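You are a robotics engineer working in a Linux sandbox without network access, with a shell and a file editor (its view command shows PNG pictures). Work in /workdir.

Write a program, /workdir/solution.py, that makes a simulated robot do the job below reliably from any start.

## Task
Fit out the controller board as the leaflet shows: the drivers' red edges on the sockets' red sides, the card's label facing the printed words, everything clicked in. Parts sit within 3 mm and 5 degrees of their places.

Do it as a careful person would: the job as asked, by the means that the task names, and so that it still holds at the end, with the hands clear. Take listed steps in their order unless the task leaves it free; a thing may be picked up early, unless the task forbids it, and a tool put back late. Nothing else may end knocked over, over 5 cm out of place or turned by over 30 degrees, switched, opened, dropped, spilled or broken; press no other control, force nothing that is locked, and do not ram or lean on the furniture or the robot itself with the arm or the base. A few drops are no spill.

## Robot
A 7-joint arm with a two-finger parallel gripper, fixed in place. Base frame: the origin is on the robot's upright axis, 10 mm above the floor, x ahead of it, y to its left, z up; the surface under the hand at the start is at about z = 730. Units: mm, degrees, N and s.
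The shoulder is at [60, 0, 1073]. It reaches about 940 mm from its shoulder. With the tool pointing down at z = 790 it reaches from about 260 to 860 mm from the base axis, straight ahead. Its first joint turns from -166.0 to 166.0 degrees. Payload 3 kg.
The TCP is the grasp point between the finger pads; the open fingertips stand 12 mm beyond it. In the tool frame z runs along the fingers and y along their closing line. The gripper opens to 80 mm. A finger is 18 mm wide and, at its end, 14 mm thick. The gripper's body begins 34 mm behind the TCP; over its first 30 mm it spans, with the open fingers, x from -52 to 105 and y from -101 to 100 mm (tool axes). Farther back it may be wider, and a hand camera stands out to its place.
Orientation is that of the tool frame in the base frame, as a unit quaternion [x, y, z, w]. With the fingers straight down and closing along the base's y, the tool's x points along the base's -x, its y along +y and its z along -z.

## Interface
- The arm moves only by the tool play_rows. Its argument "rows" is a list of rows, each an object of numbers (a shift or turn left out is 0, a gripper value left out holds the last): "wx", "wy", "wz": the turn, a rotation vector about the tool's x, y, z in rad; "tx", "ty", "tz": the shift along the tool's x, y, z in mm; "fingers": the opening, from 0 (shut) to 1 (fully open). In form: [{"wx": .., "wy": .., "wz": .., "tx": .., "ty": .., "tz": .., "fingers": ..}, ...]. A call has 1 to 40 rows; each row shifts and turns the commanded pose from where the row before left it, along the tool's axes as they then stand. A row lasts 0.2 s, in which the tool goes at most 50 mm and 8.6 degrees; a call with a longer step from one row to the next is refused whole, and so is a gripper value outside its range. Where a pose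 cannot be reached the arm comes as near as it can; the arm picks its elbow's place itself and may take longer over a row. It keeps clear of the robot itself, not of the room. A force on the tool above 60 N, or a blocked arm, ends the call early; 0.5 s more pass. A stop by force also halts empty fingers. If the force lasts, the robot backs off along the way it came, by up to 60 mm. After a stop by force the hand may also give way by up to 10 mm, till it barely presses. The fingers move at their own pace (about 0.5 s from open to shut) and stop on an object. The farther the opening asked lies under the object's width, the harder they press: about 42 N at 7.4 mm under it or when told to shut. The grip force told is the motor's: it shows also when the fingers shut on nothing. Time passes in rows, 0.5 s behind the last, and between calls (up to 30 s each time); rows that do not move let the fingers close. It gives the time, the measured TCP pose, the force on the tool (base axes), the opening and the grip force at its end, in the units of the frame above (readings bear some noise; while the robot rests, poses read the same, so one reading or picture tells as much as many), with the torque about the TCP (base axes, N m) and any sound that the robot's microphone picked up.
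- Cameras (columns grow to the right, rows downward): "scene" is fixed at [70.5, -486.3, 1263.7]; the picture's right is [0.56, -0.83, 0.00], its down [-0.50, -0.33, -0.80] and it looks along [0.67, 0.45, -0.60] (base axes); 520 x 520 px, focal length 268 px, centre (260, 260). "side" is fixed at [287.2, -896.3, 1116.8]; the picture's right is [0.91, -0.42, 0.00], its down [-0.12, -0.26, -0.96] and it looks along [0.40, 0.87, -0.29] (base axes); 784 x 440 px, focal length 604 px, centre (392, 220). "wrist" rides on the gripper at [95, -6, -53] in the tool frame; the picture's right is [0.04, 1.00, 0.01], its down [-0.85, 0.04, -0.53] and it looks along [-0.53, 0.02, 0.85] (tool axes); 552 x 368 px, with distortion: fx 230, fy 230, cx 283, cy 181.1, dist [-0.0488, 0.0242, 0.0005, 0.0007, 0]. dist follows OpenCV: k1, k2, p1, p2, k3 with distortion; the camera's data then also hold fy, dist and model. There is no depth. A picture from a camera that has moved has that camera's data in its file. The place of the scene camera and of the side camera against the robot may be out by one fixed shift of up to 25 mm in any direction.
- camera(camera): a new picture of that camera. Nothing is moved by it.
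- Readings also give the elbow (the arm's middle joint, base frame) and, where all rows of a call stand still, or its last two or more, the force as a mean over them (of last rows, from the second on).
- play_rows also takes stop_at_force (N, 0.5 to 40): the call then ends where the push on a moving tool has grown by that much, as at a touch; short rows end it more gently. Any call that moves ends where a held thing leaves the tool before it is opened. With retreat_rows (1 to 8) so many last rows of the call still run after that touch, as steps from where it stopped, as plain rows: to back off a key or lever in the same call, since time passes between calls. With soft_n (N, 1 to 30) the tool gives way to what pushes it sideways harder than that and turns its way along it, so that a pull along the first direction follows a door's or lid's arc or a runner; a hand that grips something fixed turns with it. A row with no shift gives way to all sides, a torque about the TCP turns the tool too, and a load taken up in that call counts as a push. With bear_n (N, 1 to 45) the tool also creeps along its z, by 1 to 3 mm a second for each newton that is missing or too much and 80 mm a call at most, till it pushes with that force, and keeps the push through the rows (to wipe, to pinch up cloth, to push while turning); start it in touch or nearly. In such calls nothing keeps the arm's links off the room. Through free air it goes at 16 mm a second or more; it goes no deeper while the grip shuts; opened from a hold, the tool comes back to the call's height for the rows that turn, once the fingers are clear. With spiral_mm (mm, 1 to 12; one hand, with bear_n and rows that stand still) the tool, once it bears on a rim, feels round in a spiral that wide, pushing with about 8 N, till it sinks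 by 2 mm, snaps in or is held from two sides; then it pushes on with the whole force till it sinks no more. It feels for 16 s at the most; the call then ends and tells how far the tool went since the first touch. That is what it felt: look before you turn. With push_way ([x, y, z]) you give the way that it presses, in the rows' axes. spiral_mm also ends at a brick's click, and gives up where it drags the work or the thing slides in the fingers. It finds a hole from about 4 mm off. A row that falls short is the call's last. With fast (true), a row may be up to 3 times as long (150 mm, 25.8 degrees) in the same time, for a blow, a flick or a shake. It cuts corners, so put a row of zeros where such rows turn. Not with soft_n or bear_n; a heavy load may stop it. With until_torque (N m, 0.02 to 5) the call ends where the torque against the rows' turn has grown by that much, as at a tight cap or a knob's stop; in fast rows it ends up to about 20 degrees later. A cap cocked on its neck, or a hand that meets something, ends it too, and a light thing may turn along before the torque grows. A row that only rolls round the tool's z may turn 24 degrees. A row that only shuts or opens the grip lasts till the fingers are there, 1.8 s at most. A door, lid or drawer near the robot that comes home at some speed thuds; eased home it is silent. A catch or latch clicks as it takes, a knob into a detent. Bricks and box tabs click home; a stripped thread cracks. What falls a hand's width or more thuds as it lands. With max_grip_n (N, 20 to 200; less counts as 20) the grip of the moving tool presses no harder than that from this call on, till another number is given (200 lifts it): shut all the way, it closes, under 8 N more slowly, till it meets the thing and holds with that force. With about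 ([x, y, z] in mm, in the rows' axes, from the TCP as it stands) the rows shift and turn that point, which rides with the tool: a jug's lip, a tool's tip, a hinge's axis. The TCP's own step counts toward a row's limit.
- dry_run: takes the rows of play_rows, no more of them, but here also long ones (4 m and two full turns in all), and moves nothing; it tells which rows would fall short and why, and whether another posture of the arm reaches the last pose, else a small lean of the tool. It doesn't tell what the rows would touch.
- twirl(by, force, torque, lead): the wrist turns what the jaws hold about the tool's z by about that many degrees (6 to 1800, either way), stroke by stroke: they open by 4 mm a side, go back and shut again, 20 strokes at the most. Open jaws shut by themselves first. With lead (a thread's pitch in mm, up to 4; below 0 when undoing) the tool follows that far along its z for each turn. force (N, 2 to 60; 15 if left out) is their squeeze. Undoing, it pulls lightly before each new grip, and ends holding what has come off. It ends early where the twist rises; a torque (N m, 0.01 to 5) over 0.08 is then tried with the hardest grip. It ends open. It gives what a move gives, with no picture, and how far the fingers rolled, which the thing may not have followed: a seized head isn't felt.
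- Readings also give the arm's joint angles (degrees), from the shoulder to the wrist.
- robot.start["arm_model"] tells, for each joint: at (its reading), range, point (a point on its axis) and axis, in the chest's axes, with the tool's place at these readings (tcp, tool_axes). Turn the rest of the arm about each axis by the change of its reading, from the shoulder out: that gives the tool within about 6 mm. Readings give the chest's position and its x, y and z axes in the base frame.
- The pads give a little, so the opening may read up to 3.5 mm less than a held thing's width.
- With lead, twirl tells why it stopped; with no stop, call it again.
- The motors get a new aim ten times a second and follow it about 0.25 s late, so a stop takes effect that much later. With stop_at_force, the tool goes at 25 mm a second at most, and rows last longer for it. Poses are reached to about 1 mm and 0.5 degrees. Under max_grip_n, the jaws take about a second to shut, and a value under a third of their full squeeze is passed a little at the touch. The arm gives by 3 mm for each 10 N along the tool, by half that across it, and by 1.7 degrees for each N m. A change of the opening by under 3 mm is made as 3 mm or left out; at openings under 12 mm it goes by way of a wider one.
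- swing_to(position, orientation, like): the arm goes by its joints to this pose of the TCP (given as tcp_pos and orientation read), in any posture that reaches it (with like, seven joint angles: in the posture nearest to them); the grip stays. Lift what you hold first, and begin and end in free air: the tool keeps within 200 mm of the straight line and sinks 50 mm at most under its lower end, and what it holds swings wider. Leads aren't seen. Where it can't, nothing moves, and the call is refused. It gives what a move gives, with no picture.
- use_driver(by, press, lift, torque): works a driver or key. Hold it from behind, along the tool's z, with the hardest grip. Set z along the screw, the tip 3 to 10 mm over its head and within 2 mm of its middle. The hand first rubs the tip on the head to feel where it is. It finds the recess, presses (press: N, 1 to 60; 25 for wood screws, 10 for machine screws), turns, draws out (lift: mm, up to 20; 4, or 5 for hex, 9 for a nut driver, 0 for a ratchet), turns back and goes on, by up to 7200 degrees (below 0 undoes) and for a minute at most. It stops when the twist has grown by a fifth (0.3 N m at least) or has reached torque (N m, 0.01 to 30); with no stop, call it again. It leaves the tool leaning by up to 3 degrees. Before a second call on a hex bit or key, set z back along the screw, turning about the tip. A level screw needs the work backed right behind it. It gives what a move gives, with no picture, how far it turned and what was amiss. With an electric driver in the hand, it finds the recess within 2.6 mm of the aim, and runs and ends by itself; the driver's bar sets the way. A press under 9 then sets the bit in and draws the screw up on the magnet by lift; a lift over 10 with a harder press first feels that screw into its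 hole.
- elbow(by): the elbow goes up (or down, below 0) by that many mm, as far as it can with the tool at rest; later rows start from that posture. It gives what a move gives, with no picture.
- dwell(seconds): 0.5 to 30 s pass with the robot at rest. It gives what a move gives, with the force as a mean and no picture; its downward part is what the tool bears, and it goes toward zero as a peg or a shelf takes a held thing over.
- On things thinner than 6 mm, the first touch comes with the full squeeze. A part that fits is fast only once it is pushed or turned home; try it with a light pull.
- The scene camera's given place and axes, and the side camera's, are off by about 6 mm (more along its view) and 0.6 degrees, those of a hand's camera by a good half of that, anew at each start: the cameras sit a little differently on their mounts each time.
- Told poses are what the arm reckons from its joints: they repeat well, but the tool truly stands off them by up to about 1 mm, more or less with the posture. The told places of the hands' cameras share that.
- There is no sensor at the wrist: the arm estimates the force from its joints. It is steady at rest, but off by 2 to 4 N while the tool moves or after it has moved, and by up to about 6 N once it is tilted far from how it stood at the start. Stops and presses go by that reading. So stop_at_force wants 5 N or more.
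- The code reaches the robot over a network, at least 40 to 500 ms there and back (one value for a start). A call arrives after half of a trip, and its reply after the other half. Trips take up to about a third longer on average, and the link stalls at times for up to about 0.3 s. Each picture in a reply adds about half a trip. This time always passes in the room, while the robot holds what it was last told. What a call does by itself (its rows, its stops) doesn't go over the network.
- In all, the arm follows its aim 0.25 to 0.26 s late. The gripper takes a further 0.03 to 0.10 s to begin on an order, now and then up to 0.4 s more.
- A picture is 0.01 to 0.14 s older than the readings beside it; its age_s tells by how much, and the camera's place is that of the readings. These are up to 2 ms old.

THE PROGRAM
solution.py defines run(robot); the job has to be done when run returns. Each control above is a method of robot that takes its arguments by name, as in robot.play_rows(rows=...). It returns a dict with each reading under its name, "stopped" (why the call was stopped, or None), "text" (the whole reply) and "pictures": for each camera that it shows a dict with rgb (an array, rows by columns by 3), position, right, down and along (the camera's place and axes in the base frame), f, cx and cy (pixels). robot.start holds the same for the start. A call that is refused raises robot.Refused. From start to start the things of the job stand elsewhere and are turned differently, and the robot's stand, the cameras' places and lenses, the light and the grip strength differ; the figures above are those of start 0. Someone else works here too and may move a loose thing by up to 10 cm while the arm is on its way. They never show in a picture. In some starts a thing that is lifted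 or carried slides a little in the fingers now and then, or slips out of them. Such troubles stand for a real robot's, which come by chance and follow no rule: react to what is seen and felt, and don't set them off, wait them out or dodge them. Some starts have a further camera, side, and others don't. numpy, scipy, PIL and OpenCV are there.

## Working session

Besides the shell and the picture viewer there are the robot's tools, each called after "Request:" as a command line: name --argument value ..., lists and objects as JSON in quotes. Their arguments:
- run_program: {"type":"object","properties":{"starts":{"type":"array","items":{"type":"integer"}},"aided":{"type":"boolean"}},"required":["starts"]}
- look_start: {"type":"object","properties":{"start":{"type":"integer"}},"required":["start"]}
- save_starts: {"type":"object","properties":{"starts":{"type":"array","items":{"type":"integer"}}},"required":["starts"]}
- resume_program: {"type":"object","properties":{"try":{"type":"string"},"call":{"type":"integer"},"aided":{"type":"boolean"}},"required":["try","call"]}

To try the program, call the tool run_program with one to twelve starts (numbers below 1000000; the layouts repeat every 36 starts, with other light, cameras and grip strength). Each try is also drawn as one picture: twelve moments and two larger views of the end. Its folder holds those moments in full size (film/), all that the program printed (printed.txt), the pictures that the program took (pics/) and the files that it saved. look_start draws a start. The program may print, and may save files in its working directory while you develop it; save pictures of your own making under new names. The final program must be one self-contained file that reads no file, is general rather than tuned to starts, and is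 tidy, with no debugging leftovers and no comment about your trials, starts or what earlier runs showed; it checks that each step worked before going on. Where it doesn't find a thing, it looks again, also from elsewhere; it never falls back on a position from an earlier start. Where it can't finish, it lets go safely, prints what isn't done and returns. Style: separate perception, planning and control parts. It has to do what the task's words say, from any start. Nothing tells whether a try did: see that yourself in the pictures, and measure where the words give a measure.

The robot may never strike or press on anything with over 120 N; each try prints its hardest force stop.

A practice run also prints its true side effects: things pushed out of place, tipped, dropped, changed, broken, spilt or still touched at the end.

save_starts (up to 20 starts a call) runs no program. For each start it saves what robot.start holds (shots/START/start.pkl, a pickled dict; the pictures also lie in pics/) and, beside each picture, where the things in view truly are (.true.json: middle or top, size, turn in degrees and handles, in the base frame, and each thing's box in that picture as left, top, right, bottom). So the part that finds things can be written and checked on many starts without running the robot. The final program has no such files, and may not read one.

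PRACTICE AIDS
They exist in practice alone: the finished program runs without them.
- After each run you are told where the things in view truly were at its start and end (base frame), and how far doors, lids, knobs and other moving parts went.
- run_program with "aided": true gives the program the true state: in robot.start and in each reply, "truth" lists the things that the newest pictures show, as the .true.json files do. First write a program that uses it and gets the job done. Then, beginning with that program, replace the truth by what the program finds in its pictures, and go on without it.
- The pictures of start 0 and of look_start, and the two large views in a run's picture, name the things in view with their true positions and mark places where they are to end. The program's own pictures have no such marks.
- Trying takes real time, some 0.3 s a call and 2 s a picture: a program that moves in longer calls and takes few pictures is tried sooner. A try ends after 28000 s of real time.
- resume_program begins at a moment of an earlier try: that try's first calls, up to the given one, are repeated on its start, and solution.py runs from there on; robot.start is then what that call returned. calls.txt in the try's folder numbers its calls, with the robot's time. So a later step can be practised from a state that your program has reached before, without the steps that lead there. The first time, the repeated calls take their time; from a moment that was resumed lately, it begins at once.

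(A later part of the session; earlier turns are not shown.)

```bash
cd /workdir; ls; ls dev; wc -l src/*.py dev/hooks.py; cat src/70_job.py
```

```text
dev
pics
runs
shots
solution.py
src
start0
base0.py
base1.py
board.pkl
collect.py
e1.py
e2.py
e3.py
ed.py
ev.py
exp2.py
exp_cal.py
exp_mech.py
exp_swing.py
fit_board.py
fit_parts.py
fit_parts2.py
geo.py
hooks.py
ins.py
lg
lib.py
mkworlds.py
mont.py
py
t1.py
t2.py
t_fit.py
t_ik.py
t_plan.py
t_route.py
t_slide.py
t_survey.py
tl.py
truths.py
views.pkl
why.py
world0.pkl
world10.pkl
world12.pkl
world13.pkl
world16.pkl
world19.pkl
world2.pkl
world33.pkl
world34.pkl
world8.pkl
world9.pkl
   141 src/00_head.py
   218 src/10_drawings.py
   305 src/20_views.py
   264 src/30_parts.py
   171 src/35_world.py
    99 src/40_arm_model.py
   327 src/50_plan.py
   112 src/60_arm.py
   416 src/70_job.py
   104 dev/hooks.py
  2157 total


# ======================================================================================
# Control: the job
# ======================================================================================

class Job:
    CALIBRATION_VIEWS = ((-90, 0, 0), (0, 0, 0), (0, -30, -65), (0, -30, 65), (90, -30, -55), (90, -30, 40), (90, 0, 0), (180, 0, 0))
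    FEELING = ((0, 0), (1, 0), (-1, 0), (0, 1), (0, -1), (2, 0), (-2, 0), (1, 1), (-1, 1), (1, -1), (-1, -1))

    def __init__(self, robot):
        self.robot, self.arm, self.kinematics = robot, Arm(robot), Kinematics(robot.start)
        self.bracket = apply(inverse(self.arm.tool), robot.start["pictures"]["wrist"]["position"])
        self.world = self.planner = self.held = self.grasp = None
        self.lost = []

    # ---- finding things

    def kit_guesses(self):
        """Rough poses of the kit: from the fixed cameras first, then from looks around."""
        around = (600, 0, 748)
        for name in ("scene", "side"):
            if name in self.robot.start["pictures"]:
                yield spot_kit(View(self.robot.start["pictures"][name]), around)[1]
        for way in (0, 35, -35, 65, -65):
            self.arm.move(hand(apply(turn(EZ, way), (480, 0, 1120)), way, -10))
            yield spot_kit(self.arm.look(), around)[1]

    def take_bearings(self):
        """Measure the kit, the camera's seat and the leaflet. Gives the views taken."""
        for kit in self.kit_guesses():
            way, front = heading(kit[:3, 3]), heading(kit[:3, 1])
            if abs(wrap(front - way)) > 70 or not 420 < np.hypot(*kit[:2, 3]) < 820:
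                continue
            self.arm.move(hand(apply(kit, (60, -120, 270)), front, 10), opening=80)
            wide = self.arm.look()
            self.arm.move(eye_at(apply(kit, (0, -90, 210)), front, -10, self.bracket))
            near = self.arm.look()
            share, seen, _ = spot_controller(near, kit, 0.965, 70)
            if share < 0.45:
                continue
            kit = shift(*seen[:2, 3], kit[2, 3] + 4) @ turn(EZ, heading(seen[:3, 0]))
            views, spots = [], []
            for yaw, x, y in self.CALIBRATION_VIEWS:
                T = hand(apply(kit, (0, -10, 88)), way + yaw) @ shift(x, y, 0)
                if self.kinematics.posture(T) is not None:
                    self.arm.move(T)
                    view = self.arm.look()
                    spot = spot_controller(view, kit, 0.965, 70)
                    if spot[0] > 0.5:
                        views.append(view)
                        spots.append(spot)
            if len(views) > 4:
                kit, scale, mount = calibrate(views, spots)
                rise = self.feel_height(apply(kit, (0, 24 * scale, 18 * scale)), front + 90)
                kit, self.arm.mount = raised(kit, rise), shift(rise * views[0].told[2, :3]) @ mount
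                views = [near, *views]
                for view in (wide, *views):
                    view.set_mount(self.arm.mount)
                self.world = World([wide, *views], kit, scale)
                self.world.leaflet.pose = find_leaflet([wide, views[0]], kit, self.world.table)
                for seat in self.world.seats[:len(DRIVER_SOCKETS)]:
                    seat.home = seat.home @ turn(EZ, 90 + 90 * red_side(views, self.world, seat))
                self.planner = Planner(self.kinematics, self.world)
                return [wide, *views]
        raise Trouble("the controller board was not found")

    def feel_height(self, point, yaw):
        """How much higher than thought a level surface lies, by a light touch with the shut fingertips."""
        arm, goal = self.arm, hand(point + 12 * EZ, yaw)
        arm.move(raised(goal, 55), opening=0)
        arm.settle(raised(goal, 16))
        height = arm.touch(raised(goal, -14)) - 14
        arm.ease()
        arm.move(raised(goal, 55), step=15)
        if not -12 < height < 14:
            raise Trouble("the controller board was not felt where it was seen")
        return height

    def sweep(self, spots, height):
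        """Look down from above spots in the kit's frame."""
        views = []
        for x, y in spots:
            T = self.planner.overlook(apply(self.world.kit.pose, (x, y, height)), self.bracket, hand_yaw(self.arm.aim))
            if T is not None and self.route(T):
                self.travel(T, opening=80)
                views.append(self.arm.look())
        return views

    def search(self, views=()):
        """Look over the table for the parts whose places are not known, closer and wider while some are missing."""
        world, views = self.world, list(views)
        sweeps = [([(-230, 100), (0, 110), (230, 100), (260, -100), (0, -130), (-260, -100)], 235),
                  ([(-330, -20), (-200, 20), (-300, 150), (-120, 170), (120, 130), (320, 90), (190, 10), (340, -40),
                    (150, -160), (0, -20), (-150, -160)], 165),
                  ([(-400, -180), (-150, -250), (150, -250), (420, -180), (430, 40), (-250, 250), (-420, 220)], 235)]
        for spots, height in sweeps:
            views += self.sweep(spots, height)
            with contextlib.suppress(Trouble):
                self.follow_kit(best_views(views, world.board.middle, 2), world.board.middle)
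            self.forget_moved(views)
            missing = sorted((part for part in world.parts if part.pose is None),
                             key=lambda part: (SEARCH_ORDER.index(part.colour), -part.shape.radius))
            survey = Survey(views, world, {part.colour for part in missing})
            for part in missing:
                sighting = survey.sight(part, 5)
                if sighting and not self.accept(part, sighting, 0.1) and sighting.merit > 0.4:
                    self.inspect(part, apply(sighting.pose, part.shape.middle))
                if part.pose is not None:
                    survey.strike_out(part)
                if world.heaps is None:
                    world.heaps = survey.heaps()
                    survey.strike_out(world.heaps)
            self.lost = [part for part in world.parts if part.pose is None]
            if not self.lost:
                return

    def follow_kit(self, views, point):
        """Find the kit again from views of the controller, also if it has been moved far."""
        world = self.world
        if not views or world.follow(views, point):
            return
        share, T, _ = spot_controller(views[0], world.board.pose, world.scale, 130)
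        if share > 0.5:
            world.move_kit(T)
        if not world.follow(views, point):
            raise Trouble("the controller board is not where it was")

    def forget_moved(self, views):
        for part in self.world.parts:
            if part.pose is not None and not part.seated and colour_misses(views, self.world, part):
                part.pose = None

    @staticmethod
    def accept(part, sighting, caution=0.0):
        sure = sighting is not None and sighting.merit > LEAST_MERIT[part.kind] + caution
        part.pose, part.resting = (sighting.pose, sighting.resting) if sure else (None, False)
        return sure

    def look_at(self, point, yaw, size=0.0):
        views = []
        for poses in itertools.islice(self.planner.viewpoints(point, yaw, size, self.load()), 8):
            for T in sorted(poses, key=lambda T: gap(T, self.arm.aim)[0]):
                if self.route(T):
                    self.travel(T)
                    views.append(self.arm.look())
            if len(views) > 1:
                return views
        raise Trouble("there is no way to look at a place")

    def inspect(self, part, point):
        """Measure the pose of a part that lies near a point. Tells whether it is there."""
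        world, size, views = self.world, 45 * (part.kind == "fan"), []
        upright = part.pose is not None and angle(part.pose[:3, 2], EZ) < 20
        yaw = heading(part.pose[:3, 0]) + 180 if upright else hand_yaw(self.arm.aim)
        for _ in range(2):
            views += self.look_at(point, yaw, size)
            if world.beyond(world.kit, point) < 45:
                world.follow(views, point)
            sighting = Finder(views, world, part, point).search()
            if sighting.merit < LEAST_MERIT[part.kind] + 0.3:
                others = Survey(views, world, [part.colour], point, (110, 110)).sight(part, 2)
                sighting = max(filter(None, (sighting, others)), key=lambda found: found.merit)
            middle = apply(sighting.pose, part.shape.middle)
            plain = sighting.resting and sighting.merit > LEAST_MERIT[part.kind] + 0.2 and np.linalg.norm(middle - point) < 30
            if plain or sighting.merit < 0.4:
                break
            point, yaw = middle, hand_yaw(self.arm.aim)
            yaw += 90 if yaw < heading(point) + 45 else -90
        self.accept(part, sighting)
        self.forget_moved(views)
        return part.pose is not None

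    # ---- handling parts

    def load(self):
        return apply(self.grasp.hold, self.held.shape.skin.points[::5]) if self.held else NO_LOAD

    def route(self, goal):
        return self.planner.route(self.arm.joints, self.arm.aim, goal, self.load())

    def travel(self, goal, opening=None):
        legs = self.route(goal)
        if legs is None:
            raise Trouble("there is no route for the hand")
        for leg in legs:
            self.arm.move(*leg.poses, opening=opening)
            if leg.posture is not None:
                self.arm.take_posture(leg.posture)
        if self.held and self.arm.width < 0.4:
            raise Trouble("the part slipped out")

    def pick(self, part, grasp):
        arm, world, above, middle = self.arm, self.world, raised(grasp.tool, 27), part.middle
        self.travel(above, opening=grasp.opening)
        arm.settle(above)
        bottom = raised(grasp.tool, -3.5 * from_floor(part, grasp))
        if arm.lower(raised(grasp.tool, 2.5), 4, 9) < 1.5:
            arm.creep(bottom)
        if arm.tool[2, 3] > grasp.tool[2, 3] + 2:
            raise Trouble("the fingers met something on the way down")
        arm.grip(0)
        if not -2.8 < arm.width - grasp.width < 1.5 or arm.width < 0.4:
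            arm.grip(grasp.opening)
            raise Trouble("the fingers did not close on the part as planned")
        off = inverse(arm.tool) @ grasp.tool
        self.held, part.pose = part, None
        self.grasp = grasp._replace(hold=twist(np.r_[off[:3, 3], rotvec(off)] * [1, 0, 1, 0, 1, 0]) @ grasp.hold)
        if world.beyond(world.board, middle) < 12:
            self.lift_off_board(middle)
        arm.move(raised(grasp.tool, 16), step=8)

    def lift_off_board(self, point):
        """Lift the held part a little, and put it back if the controller comes up with it."""
        arm, scores, start = self.arm, [], self.arm.aim
        for height in (0, 9):
            arm.move(raised(start, height), step=2)
            scores.append(find_slide([arm.look()], [self.world.board], point, 2)[1])
        if scores[1] < 0.5 * scores[0]:
            arm.lower(start, 2, 12)
            self.release(9)
            raise Trouble("the part sticks to the controller")

    def check_hold(self, views):
        """Take note of a slide of the held part. Tells whether it slid."""
        found = find_hold(views, self.world, self.held, self.grasp.hold).pose
        was, now = (apply(T, self.held.shape.middle) for T in (self.grasp.hold, found))
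        aside = np.linalg.norm(np.cross(now - was, unit(was - self.bracket)))
        slid = aside > 1.8 or np.linalg.norm(now - was) > 5 or gap(found, self.grasp.hold)[1] > 7.5
        if slid:
            self.grasp = self.grasp._replace(hold=found)
        return slid

    def release(self, play):
        self.arm.grip(self.grasp.width + play)
        self.held.pose, self.held.resting = self.arm.tool @ self.grasp.hold, False
        self.held = None
        self.arm.move(raised(self.arm.aim, 24), step=12)

    def put(self, seat, purpose):
        """Stand or lay the held part down."""
        arm, part = self.arm, self.held
        stands = self.world.stands(part.kind)
        if purpose == "stand" and stands:
            point = np.mean(stands, 0)[:3, 3]
            views = self.look_at(point, heading(self.world.kit.pose[:3, 1]))
            self.world.follow(views, point)
        else:
            self.travel(raised(arm.aim, 30))
            views = [arm.look()]
        self.check_hold(views)
        terrain = Terrain(self.world)
        places = (self.planner.place(part, self.grasp, seat, way, terrain) for way in (purpose, "lay", "shift"))
        place = next(filter(None, places), None)
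        if place is None:
            raise Trouble("there is no room to put the part down")
        self.travel(raised(place.tool, place.entry + 14))
        for x, y in self.FEELING[:7] if place.entry else self.FEELING[:1]:
            goal = shift(self.world.kit.pose[:3, :3] @ (1.6 * y, 1.1 * x, 0)) @ place.tool
            if arm.lower(raised(goal, place.entry + 2.5), 4, 8) < 1.5:
                if place.entry:
                    arm.settle(raised(goal, place.entry + 2))
                arm.creep(goal)
            if not place.entry or arm.tool[2, 3] < goal[2, 3] + place.entry - 2.5:
                return self.release(10 if place.entry else 14)
            arm.move(raised(arm.aim, 4))
        raise Trouble("the part did not go into its holder")

    def insert(self, seat):
        """Push the held part into its seat and let go. Tells whether it clicked."""
        arm, world = self.arm, self.world
        goal = world.home(seat) @ inverse(self.grasp.hold)
        views = self.look_at(world.home(seat)[:3, 3], hand_yaw(goal))
        self.follow_kit(views, world.home(seat)[:3, 3])
        self.check_hold(views)
        home = world.home(seat) @ inverse(self.grasp.hold)
        if not self.planner.may_seat(self.held, self.grasp):
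            raise Trouble("the part has slid in the fingers")
        self.travel(raised(home, seat.depth + 14))
        arm.clicked = False
        for x, y in self.FEELING:
            if self.push_in(home @ shift(1.7 * x, 1.7 * y, 0), seat.depth):
                clicked = arm.clicked
                self.release(9)
                return clicked
        raise Trouble("the part did not go into its seat")

    def push_in(self, goal, depth):
        """One try to push the held part home at a tool pose. Tells whether it went in; if not, it is lifted again."""
        arm = self.arm
        if arm.lower(raised(goal, depth + 3.5), 4, 8) > 1.5:
            raise Trouble("the part met something above its seat")
        arm.settle(raised(goal, depth + 2.2))
        rest, lowest = arm.force, goal[2, 3] - 2.5
        touch = arm.touch(raised(goal, -1)) - 1
        arm.press(rest, 21, lowest)
        height = arm.tool[2, 3] - goal[2, 3]
        if height < 2.6 if self.held.kind == "fan" else height < depth - 1.8 or touch - height > 0.7:
            arm.press(rest, 50, lowest)
        height = arm.tool[2, 3] - goal[2, 3]
        arm.ease()
        if arm.clicked or min(height, arm.tool[2, 3] - goal[2, 3]) < (2.6 if self.held.kind == "fan" else depth - 2):
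            return True
        arm.move(raised(arm.aim, goal[2, 3] + depth + 4 - arm.aim[2, 3]), step=3)
        return False

    def press_top(self, part, seat):
        """Press a part that stands in its seat with the shut fingertips. Tells whether it then is home."""
        arm = self.arm
        goal = self.world.home(seat) @ hand((0, 0, part.shape.corners[:, 2].max() + 12), 180)
        goal = goal if self.planner.reaches(goal) else goal @ HALF_TURN
        self.travel(raised(goal, seat.depth + 5), opening=0)
        arm.settle(raised(goal, seat.depth + 5))
        rest, arm.clicked = arm.force, False
        arm.touch(raised(goal, -1))
        arm.press(rest, 48, goal[2, 3] - 3)
        home = arm.clicked or abs(arm.tool[2, 3] - goal[2, 3]) < 1.5
        arm.ease()
        arm.move(raised(arm.aim, seat.depth + 15), step=10)
        return home

    def check_seat(self, part, seat):
        """Look at a part in its seat. Gives how far off home it is in mm and degrees, or None if it is not there."""
        world = self.world
        middle, front = apply(world.home(seat), part.shape.middle), heading(world.board.pose[:3, 1])
        views = self.look_at(middle, front + 45 * (part.kind != "card"), 45 * (part.kind == "fan"))
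        world.follow(views, middle)
        sighting = Finder(views, world, part, middle).refine(world.home(seat), False, loyalty=0.1)
        if sighting.merit < 0.85:
            return None
        part.pose = sighting.pose
        return gap(sighting.pose, world.home(seat))

    def fit(self, seat):
        """Bring a part into a seat, by as many regrasps as it takes."""
        part, setbacks = None, []
        for _ in range(16):
            try:
                self.free_hand()
                if any(other.pose is None for other in self.world.parts if other not in self.lost):
                    self.search()
                loose = [other for other in self.world.parts if other.shape is seat.shape and not other.seated and other.pose is not None]
                if not loose:
                    return
                part = min(loose, key=lambda other: np.linalg.norm(other.middle - self.planner.bench[0][0]) * (other is not part)
                           + 1000 * setbacks.count(other))
                if not self.inspect(part, part.middle):
                    continue
                grasp, purpose = self.planner.plan(part, seat)
                if grasp is None:
                    setbacks.append(part)
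                    self.make_room(part, seat)
                    continue
                self.pick(part, grasp)
                if purpose != "seat":
                    self.put(seat, purpose)
                elif self.finish_seat(part, seat, self.insert(seat)):
                    return
            except Trouble as trouble:
                print(f"{seat.name}: {trouble}; trying again.")
                self.arm.back_off()

    def finish_seat(self, part, seat, clicked):
        """Make sure by sight, and in doubt by a press, that a part is home."""
        off = self.check_seat(part, seat)
        home = clicked and off and off[0] < 2
        if not home and (clicked or off and off[0] < seat.depth + 1 and off[1] < 20):
            home = self.press_top(part, seat)
        if home:
            part.pose, part.seated, seat.part = self.world.home(seat), True, part
        return part.seated

    def make_room(self, part, seat):
        other = self.planner.hindrance(part, seat)
        if other and self.inspect(other, other.middle):
            grasp, purpose = self.planner.plan(other, None)
            if grasp:
                self.pick(other, grasp)
                self.put(None, purpose)

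    def free_hand(self):
        """After a trouble: lay a part that is still held on the bench, or look where it fell."""
        part = self.held
        if part and self.arm.width > 0.4:
            self.put(None, "lay")
        elif part:
            self.held = None
            self.inspect(part, np.r_[self.arm.tool[:2, 3], self.world.table + 12])

    def work(self):
        self.search(self.take_bearings())
        for seat in self.world.seats:
            self.fit(seat)

    def leave(self):
        """Let go of whatever is held, and take the hand clear of the work."""
        with contextlib.suppress(Trouble):
            self.free_hand()
        if self.held:
            self.arm.lower(raised(self.arm.aim, self.world.table + 12 - self.arm.aim[2, 3]), 4, 6)
            self.release(12)
        self.travel(hand(apply(self.world.kit.pose, (0, -110, 170)), hand_yaw(self.arm.aim)))


def run(robot):
    job = Job(robot)
    for step in (job.work, job.leave):
        try:
            step()
        except (Trouble, robot.Refused) as trouble:
            print("Stopped:", trouble)
        if job.planner is None:
            print("Not done: nothing is fitted.")
            return
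    undone = [seat.name for seat in job.world.seats if seat.part is None]
    print("Not done: " + ", ".join(undone) if undone else "All parts are clicked in.")
```

```bash
cd /workdir; cat src/00_head.py src/50_plan.py
```

```text
"""Fit out the printer controller board: five drivers, two fuses, the card, two plugs, the fan.

The file has five parts: geometry, the kit's drawings, perception, planning and control.
Lengths are mm, angles degrees; poses are 4 x 4 matrices in the base frame unless named otherwise.
"""
import collections
import contextlib
import copy
import functools
import itertools
import re

import cv2
import numpy as np
from scipy import ndimage
from scipy.spatial import ConvexHull, cKDTree
from scipy.spatial.transform import Rotation

# ======================================================================================
# Geometry
# ======================================================================================

EX, EY, EZ = np.eye(3)


def unit(v):
    v = np.asarray(v, float)
    return v / np.maximum(np.linalg.norm(v, axis=-1, keepdims=True), 1e-12)


def pose(rot=None, at=(0, 0, 0)):
    T = np.eye(4)
    if rot is not None:
        T[:3, :3] = rot
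    T[:3, 3] = at
    return T


def shift(*at):
    return pose(at=at if len(at) == 3 else at[0])


def turn(axis, degrees):
    return pose(cv2.Rodrigues(unit(axis) * np.radians(degrees))[0])


HALF_TURN = turn(EZ, 180)


def twist(step):
    """The pose of a small step: three shifts and a rotation vector (rad)."""
    return pose(cv2.Rodrigues(np.array(step[3:6], float))[0], step[:3])


def inverse(T):
    return pose(T[:3, :3].T, -T[:3, :3].T @ T[:3, 3])


def apply(T, points):
    return np.asarray(points, float) @ T[:3, :3].T + T[:3, 3]


def rotvec(rot):
    return Rotation.from_matrix(rot[:3, :3]).as_rotvec()


def gap(A, B):
    """Distance and angle between two poses."""
    cos = (np.trace(A[:3, :3].T @ B[:3, :3]) - 1) / 2
    return np.linalg.norm(A[:3, 3] - B[:3, 3]), np.degrees(np.arccos(np.clip(cos, -1, 1)))


def angle(a, b):
    return np.degrees(np.arccos(np.clip(unit(a) @ unit(b), -1, 1)))


def heading(v):
    return np.degrees(np.arctan2(v[1], v[0]))


def wrap(degrees):
    return (degrees + 180) % 360 - 180


def box(size, z, x=0.0, y=0.0):
    """An axis-parallel box as [low corner, high corner], from its footprint and its z range."""
    return np.array([[x - size[0] / 2, y - size[1] / 2, z[0]], [x + size[0] / 2, y + size[1] / 2, z[1]]], float)


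def corners(b):
    return np.asarray(b)[..., list(itertools.product((0, 1), repeat=3)), [0, 1, 2]]


def blocked(origins, ways, boxes, shrink=0.08):
    """Which rays run into one of the boxes."""
    origins, ways = np.moveaxis(np.float32(origins), -1, 0), np.moveaxis(np.float32(ways), -1, 0)
    slopes = 1 / np.where(np.abs(ways) < 1e-9, np.float32(1e-9), ways)
    hit = np.zeros(np.broadcast_shapes(origins.shape[1:], ways.shape[1:]), bool)
    for low, high in np.float32(boxes) + np.float32([[shrink], [-shrink]]):
        enter, leave = 0, np.inf
        for k in range(3):
            a, b = (low[k] - origins[k]) * slopes[k], (high[k] - origins[k]) * slopes[k]
            enter, leave = np.maximum(enter, np.minimum(a, b)), np.minimum(leave, np.maximum(a, b))
        hit |= leave > enter
    return hit


def hidden(points, eye, things, shrink=0.08):
    """Which points are hidden from an eye by things, each given as its pose and its boxes."""
    hit = np.zeros(len(points), bool)
    for T, boxes in things:
        local, seer = (apply(np.linalg.inv(T), p) for p in (points, eye))
        hit |= blocked(local, seer - local, boxes, shrink)
    return hit


def box_distance(points, boxes):
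    """Signed distance of each point to the nearest of the boxes."""
    boxes = np.asarray(boxes)
    d = np.abs(points[..., None, :] - boxes.mean(1)) - (boxes[:, 1] - boxes[:, 0]) / 2
    return (np.linalg.norm(np.maximum(d, 0), axis=-1) + np.minimum(d.max(-1), 0)).min(-1)


def loop(points):
    points = np.asarray(points, float)
    return list(zip(points, np.roll(points, -1, 0)))


def rim(size, z, x=0.0, y=0.0):
    return loop([(x + a * size[0] / 2, y + b * size[1] / 2, z) for a, b in ((-1, -1), (1, -1), (1, 1), (-1, 1))])


def circle(radius, z, x=0.0, y=0.0, sides=12):
    a = np.arange(sides) * 2 * np.pi / sides
    radius = radius / np.cos(np.pi / sides)
    return loop(np.c_[x + radius * np.cos(a), y + radius * np.sin(a), np.full(sides, z)])


def box_lines(b):
    return [(p, q) for p, q in itertools.combinations(corners(b), 2) if np.sum(p != q) == 1]



BODY = box_points([box((40, 200), (-45, -34)), box((62, 204), (-100, -45)), box((24, 60), (-75, -47), -40),
                   box((56, 30), (-80, -58), 48), box((20, 36), (-80, -50), 86), box((7, 36), (-85, -58), 99.5),
                   box((7, 36), (-90, -66), 106.5)], 7)
WRIST = np.array([(58 * np.cos(a), 58 * np.sin(a), z) for a in np.arange(0, 6.2, 0.35) for z in range(-260, -100, 25)])
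HAND_OUTLINE = np.vstack([BODY[::3], WRIST, box_points([box((18, 110), (-34, 12))], 18)])


class Terrain:
    """The height of everything known, on a 1 mm grid in the kit's frame."""
    HALF = np.array([720, 540])

    def __init__(self, world, *but):
        self.frame = inverse(world.kit.pose)
        self.heights = np.full(2 * self.HALF[::-1] + 1, world.table - world.kit.pose[2, 3], np.float32)
        blocks = np.vstack([apply(self.frame @ thing.pose, corners(thing.shape.boxes)) for thing in world.known(*but)])
        for block in sorted(blocks, key=lambda points: points[:, 2].max()):
            outline = cv2.convexHull(np.int32(np.rint(4 * (block[:, :2] + self.HALF))))
            cv2.fillConvexPoly(self.heights, outline, float(block[:, 2].max()), shift=2)
        self.widened = {0: self.heights}

    def sink(self, poses, points, margin):
        """For each pose, how far it must rise to get the points above everything within the margin."""
        if margin not in self.widened:
            brush = cv2.getStructuringElement(cv2.MORPH_ELLIPSE, (2 * margin + 1,) * 2)
            self.widened[margin] = cv2.dilate(self.heights, brush)
        T = np.float32(self.frame @ poses)
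        q = T[..., :3, :3] @ np.float32(points).T + T[..., :3, 3:]
        x, y = (np.clip(q[..., k, :] + (half + 0.5), 0, 2 * half).astype(np.int32) for k, half in enumerate(self.HALF.tolist()))
        return (self.widened[margin][y, x] - q[..., 2, :]).max(-1)

    def flight(self, poses, load):
        """For each pose, how far it must rise to pass well over everything, also over parts not yet seen."""
        points = np.vstack([HAND_OUTLINE, load])
        T = self.frame @ poses
        lowest = (T[..., 2, :3] @ points.T).min(-1) + T[..., 2, 3]
        return np.maximum(self.sink(poses, points, 22) + 10, 42 - lowest)


@functools.lru_cache(maxsize=64)
def pad_points(width, opening, margin):
    """The room that the fingers sweep between two openings."""
    shut, wide = finger_boxes(min(width + 2 * margin + 1.5, opening)), finger_boxes(opening)
    swept = np.stack([np.minimum(shut[:, 0], wide[:, 0]), np.maximum(shut[:, 1], wide[:, 1])], 1)
    points = box_points(swept, 2.5 + margin / 2)
    return points[box_distance(points + 0.5 * EZ, swept) > -0.1]


def grip_choices(part, scale):
    """Where the pads may close on a part: the axis, the block and a penalty."""
    boxes, whole = part.shape.boxes, np.array([part.shape.corners.min(0), part.shape.corners.max(0)])
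    if part.kind == "driver":
        board, sink = scale * box((15.2, 20.3), (-2.5, 1.6)), scale * box((9, 14), (3, 14.5))
        return [(1, board, 0), (0, board, 0), (1, sink, 0.2), (0, sink, 0.2), (2, scale * box((9, 14), (-8.5, 14.5)), 0.35)]
    if part.kind == "fuse":
        body = scale * box((19, 4.6), (3, 12.3))
        return [(0, body, 0), (1, body, 0), (2, whole, 0.4)]
    if part.kind == "card":
        top = scale * box((24, 2.1), (16, 32))
        return [(0, top, 0.05), (1, top, 0), (2, whole, 0.1)]
    return [(0, boxes[0], 0), (1, boxes[0], 0)] + ([(2, whole, 0.3)] if part.kind == "plug" else [])


def seating_hold(part, scale):
    """The part's pose in the tool frame while it is pushed home, and its width between the pads."""
    height, width = {"driver": (1.6 * scale + 13.6, 14), "fuse": (14, 5), "card": (20.5 * scale + 12, 2.1),
                     "plug": (15, 12.6), "fan": (13.8, 40)}[part.kind]
    return inverse(hand((0, 0, height), 180)), width * scale


def tilt_for(hold, face):
    """The hand's tilt that brings a face of the held part down, and by how much that face then still leans."""
    x, y, z = hold[:3, :3] @ face
    return np.degrees(np.arctan2(x, z)), np.degrees(np.arcsin(min(abs(y), 1)))


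NO_LOAD = np.zeros((0, 3))
Grasp = collections.namedtuple("Grasp", "merit tool opening width hold bite")
Place = collections.namedtuple("Place", "tool entry")
Leg = collections.namedtuple("Leg", "poses posture")


class Planner:
    """Chooses views, grasps, places and routes that keep the hand clear and in reach."""
    SETTLES = {"driver": 15, "plug": 3, "fuse": 3, "card": 3, "fan": 12}

    def __init__(self, kinematics, world):
        self.kinematics, self.world = kinematics, world
        self.bench = self.list_bench()

    def reaches(self, T, terrain=None):
        joints = self.kinematics.posture(T)
        if joints is None:
            return False
        _, points, _ = self.kinematics.forward(joints)
        forearm = points[5] + np.array([[0], [120], [240]]) * unit(points[3] - points[5])
        return forearm[0, 2] > self.world.table + 95 and (
            terrain is None or terrain.sink(np.eye(4), (forearm[:, None] + 80 * sphere_points(40)).reshape(-1, 3), 5) < 0)

    def list_bench(self):
        """Spots on the table before the kit, each with a yaw at which the hand can tip both ways; the easiest first."""
        kit, places = self.world.kit.pose, []
        for x, y, side in itertools.product(range(-280, 281, 40), (-160, -200), (90, -90, 60, -60, 120, -120)):
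            spot = apply(kit, (x, y, self.world.table - kit[2, 3]))
            yaw = heading(kit[:3, 1]) + side
            if all(self.reaches(hand(spot + 15 * EZ, yaw, tilt)) for tilt in (-55, 38)):
                strain = (max(520 - np.hypot(*spot[:2]), 0) / 35 + abs(abs(wrap(yaw - heading(spot))) - 90) / 30
                          + abs(x) / 300 + (side < 0) + (y > -200) / 2 + (abs(side) != 90))
                places.append((strain, spot, yaw))
        return [place[1:] for place in sorted(places, key=lambda place: place[0])]

    def route(self, joints, A, B, load=NO_LOAD):
        """The legs of a way from A up, over everything and down to B, or None."""
        terrain, routes = Terrain(self.world), []
        hub = apply(self.world.kit.pose, (0, -90, 70))
        drawn_in = [pose((turn(EZ, heading(hub) - heading(T[:3, 3])) @ T)[:3, :3], hub) for T in (A, B)]
        for vias in ([], drawn_in, [hand(hub, hand_yaw(T)) for T in drawn_in]):
            stops = [A, *vias, B]
            poses = np.array([A] + [T for pair in zip(stops, stops[1:]) for T in between(*pair, 35)])
            heights = poses[:, 2, 3] + np.maximum(terrain.flight(poses, load), 0)
            poses[:, 2, 3] = np.minimum(np.maximum.accumulate(heights), np.maximum.accumulate(heights[::-1])[::-1])
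            if self.kinematics.stretch(poses).max() < 0.995:
                routes.append((heights.max() + 60 * len(vias), [A, poses[0], *poses, poses[-1], B]))
        ways = (self.legs(joints, stops, terrain, load) for _, stops in sorted(routes, key=lambda route: route[0]))
        return next(filter(None, ways), None)

    def legs(self, joints, stops, terrain, load):
        """Cuts a way where the arm's posture has drifted and has room to be set right. None if the arm can't follow."""
        kinematics, legs, poses = self.kinematics, [], []
        for T in (T for pair in zip(stops, stops[1:]) for T in between(*pair)):
            joints = kinematics.follow(joints, T)
            if joints is None:
                return None
            poses.append(T)
            for lift in (0, 30, 80) if abs(joints[2]) > 38 or joints[5] < 10 or abs(joints[6] + 45) > 150 else ():
                drifted, fresh = kinematics.follow(joints, raised(T, lift)), kinematics.posture(raised(T, lift))
                if drifted is None or fresh is None or np.abs(fresh - drifted).max() < 18 or terrain.flight(T, load) > 1:
                    break
                swung = np.array([kinematics.forward(q)[0] for q in np.linspace(drifted, fresh, 12)])
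                if terrain.flight(swung, load).max() < 4:
                    legs.append(Leg([*poses, raised(T, lift)], fresh))
                    joints, poses = fresh, [T]
                    break
        return [*legs, Leg(poses, None)]

    def viewpoints(self, point, yaw, size=0.0, load=NO_LOAD):
        """Pairs of tool poses that show a point from aslant and outside the hand's shadow, those near a yaw first."""
        terrain, options = Terrain(self.world), []
        for change in range(-165, 181, 15):
            middle = hand(point + (55 + size) * EZ, yaw + change)
            poses = np.array([middle @ shift(size - 62, side, 0) for side in (-48, 48)])
            poses = raised(poses, max(terrain.flight(poses, load).max(), 0))
            stretch = self.kinematics.stretch(poses)
            strain = 1500 * max(stretch.max() - 0.96, 0) + 500 * max(0.47 - stretch.min(), 0)
            options.append((poses[0, 2, 3] + 0.35 * abs(change) + strain, poses))
        for _, poses in sorted(options, key=lambda option: option[0]):
            if all(self.reaches(T, terrain) and self.reaches(raised(T, 25)) for T in poses):
                yield list(poses)

    def overlook(self, eye, bracket, yaw):
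        """A tool pose with the camera at or near a point, looking down, or None."""
        terrain, front = Terrain(self.world), heading(self.world.kit.pose[:3, 1])
        yaws = sorted((front, front + 180), key=lambda option: abs(hand_yaw(hand(eye, option)) - yaw)) + [heading(eye) + 175]
        for nearer, option in itertools.product((0, 40, 80, 120), yaws):
            T = eye_at(eye - nearer * unit(eye * [1, 1, 0]), option, -20, bracket)
            if terrain.flight(T, NO_LOAD) < 0 and self.reaches(raised(T, 15), terrain):
                return T
        return None

    def grasps(self, part, terrain):
        """All ways to take a part as it lies, the best first."""
        found, cloud = [], box_points(part.shape.boxes, max(2, part.shape.radius / 12))
        for axis, block, penalty in grip_choices(part, self.world.scale):
            way, centre, width = part.pose[:3, axis], apply(part.pose, block.mean(0)), block[1, axis] - block[0, axis]
            lean = 90 - angle(way, EZ)
            if abs(lean) > 42:
                continue
            roll, across = np.clip(lean, -14, 14) * (abs(lean) > 6), unit(np.cross(way, EZ))
            gripped = shift(centre) @ turn(across, roll - lean) @ shift(-centre) @ part.pose
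            tools = np.array([shift(centre + slide * across) @ turn(across, roll) @ hand((0, 0, 0), heading(way) + side, tilt) @ shift(0, 0, -5)
                              for side in (90, -90) for tilt in (-56, -52, -48, -42, -33, -24, -16, -8, 0, 8, 16, 26, 33, 37) for slide in range(-10, 11, 2)])
            faces, _, cell = list(face_grid(block, 0.9, False))[2 * axis]
            wider = cloud[np.abs(cloud[:, axis] - block[:, axis].mean()) > width / 2 + 0.8]
            span = 2 * np.abs((apply(part.pose, cloud) - centre) @ gripped[:3, axis]).max() if part.kind != "fan" else width
            body = np.maximum(terrain.sink(tools, np.vstack([BODY, WRIST]), 5) + 1.5, 0)
            for margin, play, cramped in ((4, 13, 0), (2, 9, 0.1), (0, 5, 0.3)):
                lifted = tools.copy()
                lifted[:, 2, 3] += np.maximum(body, terrain.sink(tools, pad_points(width, span + play, margin), margin) + 0.6)
                into = np.linalg.inv(lifted) @ gripped
                bite = np.clip(pad_depth(into, faces) / 2.5, 0, 1).sum(1) / min(len(faces), 45 / cell)
                bite *= (pad_depth(into, wider) < -0.7).all(1)
                off = np.linalg.norm((into @ np.r_[block.mean(0), 1])[:, :3] - 5 * EZ, axis=1)
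                merit = (np.sqrt(np.minimum(bite, 1)) - 0.02 * off - 0.25 * (1 + lifted[:, 2, 2])
                         - 0.012 * abs(lean - roll) - 0.008 * abs(roll) - penalty - cramped)
                found += [Grasp(merit[i], lifted[i], span + play, width, into[i], bite[i]) for i in np.flatnonzero(bite > 0.005)]
        return sorted(found, key=lambda grasp: -grasp.merit)

    def seating_grasp(self, part, at, seat, terrain):
        """The grasp from which an upright part goes straight into its seat, or None."""
        hold, width = seating_hold(part, self.world.scale)
        if angle(at[:3, 2], EZ) > 14:
            return None
        for (margin, play), hand_way, part_way in itertools.product(((2, 11), (0, 6)), (np.eye(4), HALF_TURN), part.ways):
            tool = at @ part_way @ inverse(hold @ hand_way)
            if (self.fits(tool, width, width + play, margin, terrain) < 0 and self.reaches(tool, terrain)
                    and self.reaches(raised(tool, 70)) and self.reaches(self.world.home(seat) @ inverse(hold @ hand_way))):
                return Grasp(1, tool, width + play, width, hold @ hand_way, 1)
        return None

    def may_seat(self, part, grasp):
        """Whether a part still sits in the fingers well enough to be pushed home."""
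        now, planned = inverse(grasp.hold), inverse(seating_hold(part, self.world.scale)[0])
        return gap(now, planned)[0] < 5 and angle(now[:3, 2], planned[:3, 2]) < 7

    @staticmethod
    def fits(tool, width, opening, margin, terrain):
        """How far the hand must rise from a pose to have room to open; below 0 it has."""
        return max(terrain.sink(tool, pad_points(width, opening, margin), margin) + 0.3,
                   terrain.sink(tool, np.vstack([BODY, WRIST]), 5) + 1.2)

    def on_bench(self, part, grasp, tilt, aligned, drop, terrain, places):
        """The places on the bench at which the hand can let a part go with a tilt, dropping it by drop at most."""
        for spot, yaw in places:
            tool = hand((0, 0, 0), 0, tilt)
            tool = turn(EZ, yaw - aligned * heading((tool @ grasp.hold)[:3, 2])) @ tool
            held = apply(tool @ grasp.hold, part.shape.corners)
            tool = shift(*(spot - held.mean(0))[:2], spot[2] - held[:, 2].min() + 0.3) @ tool
            lift = max(self.fits(tool, grasp.width, grasp.width + 14, 2, terrain), 0)
            room = part.kind == "fan" or max(terrain.sink(hand(spot + 18 * EZ, yaw, lean), BODY, 5) for lean in (-52, 34)) < 0
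            if (lift <= drop and room and terrain.sink(tool @ grasp.hold, part.shape.skin.points, 22) < 0
                    and self.reaches(tool, terrain)):
                yield Place(raised(tool, lift), 0)

    def stand_place(self, part, grasp, seat, terrain):
        """Where the held part can be left upright, ready for its seating grasp, or None."""
        upright, lean = tilt_for(grasp.hold, -EZ)
        settles = self.SETTLES[part.kind]
        if lean > settles or not -62 - settles < upright < 46 + settles:
            return None
        if part.kind in ("fuse", "card"):
            tools = [stand @ way @ inverse(grasp.hold) for stand in self.world.stands(part.kind) for way in (np.eye(4), HALF_TURN)]
            lifts = [max(self.fits(tool, grasp.width, grasp.width + 10, 2, terrain), 0.5) for tool in tools]
            entry = self.world.scale * (6.4 if part.kind == "fuse" else 9.8)
            places = (Place(raised(tool, lift), entry - lift) for tool, lift in zip(tools, lifts)
                      if lift < 2 and self.reaches(tool, terrain) and self.reaches(raised(tool, 60)))
        else:
            tilts = [upright - np.sign(upright) * min(left, abs(upright)) for left in np.linspace(0, settles, 4)]
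            tilts = [tilt for tilt in tilts if floor_gap(part, grasp, tilt) < 0.5][:1]
            places = (place for tilt in tilts for place in self.on_bench(part, grasp, tilt, False, 0.6, terrain, self.bench))
        return next((place for place in places if self.seating_grasp(part, stood(place, grasp), seat, terrain)), None)

    def lay_place(self, part, grasp, terrain, sideways, places):
        """Where the held part can be laid on the bench; sideways, it lies ready to be stood up. Or None."""
        faces = [face for face in part.shape.rests if abs(face[2]) < 0.35 or not sideways]
        tilt, lean = min((tilt_for(grasp.hold, face) for face in faces), key=lambda found: abs(found[0]) + 3 * found[1])
        left = abs(tilt - np.clip(tilt, -50, 33))
        if sideways and max(left, lean) > 20:
            return None
        aligned = abs((hand((0, 0, 0), 0, tilt) @ grasp.hold)[2, 2]) < 0.6
        return next(self.on_bench(part, grasp, np.clip(tilt, -50, 33), aligned, 3 if sideways else 12, terrain, places), None)

    def plan(self, part, seat, *ignored):
        """The next grasp that brings a part nearer to its seat, and what it is for: seat, stand, lay or shift."""
        terrain = Terrain(self.world, part, *ignored)
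        grasp = self.seating_grasp(part, part.pose, seat, terrain) if seat else None
        if grasp:
            return grasp, "seat"
        grasps = self.grasps(part, terrain)
        for purpose in ("stand", "lay", "shift") if seat else ("clear",):
            fit = [grasp for grasp in grasps if purpose != "stand" or self.may_stand(part, grasp)]
            if purpose == "lay":
                fit = [grasp for grasp in fit if grasp.merit > grasps[0].merit - 0.3 and part.kind != "fan"]
            for grasp in fit[:150]:
                if (self.reaches(grasp.tool, terrain) and self.reaches(raised(grasp.tool, 60))
                        and self.place(part, grasp, seat, purpose, terrain)):
                    return grasp, purpose
        return None, None

    def may_stand(self, part, grasp):
        """Whether a grasp is sure enough to stand the part up, and the hand can tip that far."""
        upright, lean = tilt_for(grasp.hold, -EZ)
        settles = self.SETTLES[part.kind]
        if lean > settles or not (abs(upright) < 30 or part.resting and grasp.opening > grasp.width + 8):
            return False
        if part.kind in ("fuse", "card"):
            return -56 < upright < 44 and (part.kind == "card" or grasp.bite > 0.05)
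        return floor_gap(part, grasp, upright - np.sign(upright) * min(settles, abs(upright))) < 0.5 and grasp.bite > 0.3

    def place(self, part, grasp, seat, purpose, terrain):
        if purpose == "stand":
            return self.stand_place(part, grasp, seat, terrain)
        places = sorted(self.bench, key=lambda place: -np.linalg.norm(place[0] - self.bench[0][0])) if purpose == "clear" else self.bench
        return self.lay_place(part, grasp, terrain, purpose == "lay", places)

    def hindrance(self, part, seat):
        """A loose part that keeps the hand from another, or None."""
        loose = [other for other in self.world.parts if other is not part and other.pose is not None and not other.seated
                 and np.linalg.norm(other.middle - part.middle) < other.shape.radius + 60]
        loose.sort(key=lambda other: np.linalg.norm(other.middle - part.middle))
        return next((other for other in loose if self.plan(part, seat, other)[0]), loose[0] if loose else None)


def pad_depth(into, points):
    """How far inside the pads' outline points lie, for many poses in the tool frame."""
    q = into[:, :3, :3] @ points.T + into[:, :3, 3:]
    return np.minimum(9 - np.abs(q[:, 0]), 8 - np.abs(q[:, 2] - 4))


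def floor_gap(part, grasp, tilt):
    """How far above a level floor a held part still is when the tilted hand is as low as it may go."""
    up = np.array([-np.sin(np.radians(tilt)), 0, -np.cos(np.radians(tilt))])
    lowest = min((BODY @ up).min() - 1.2, (corners(box((18, 0), (-4, 12))) @ up).min() - 0.3)
    return (apply(grasp.hold, part.shape.corners) @ up).min() - lowest


def from_floor(part, grasp):
    """Whether a part is so flat that the fingertips had better touch the floor beside it."""
    heights = apply(part.pose, part.shape.corners)[:, 2]
    tips, body = (apply(grasp.tool, points)[..., 2].min() for points in (corners(finger_boxes(grasp.opening)), BODY))
    return np.ptp(heights) < 7 and tips < heights.min() + 1.2 and body > tips + 3


def stood(place, grasp):
    """The pose of a part once it has settled upright."""
    T = place.tool @ grasp.hold
    return shift(T[:3, 3]) @ lay(-EZ, T)
```

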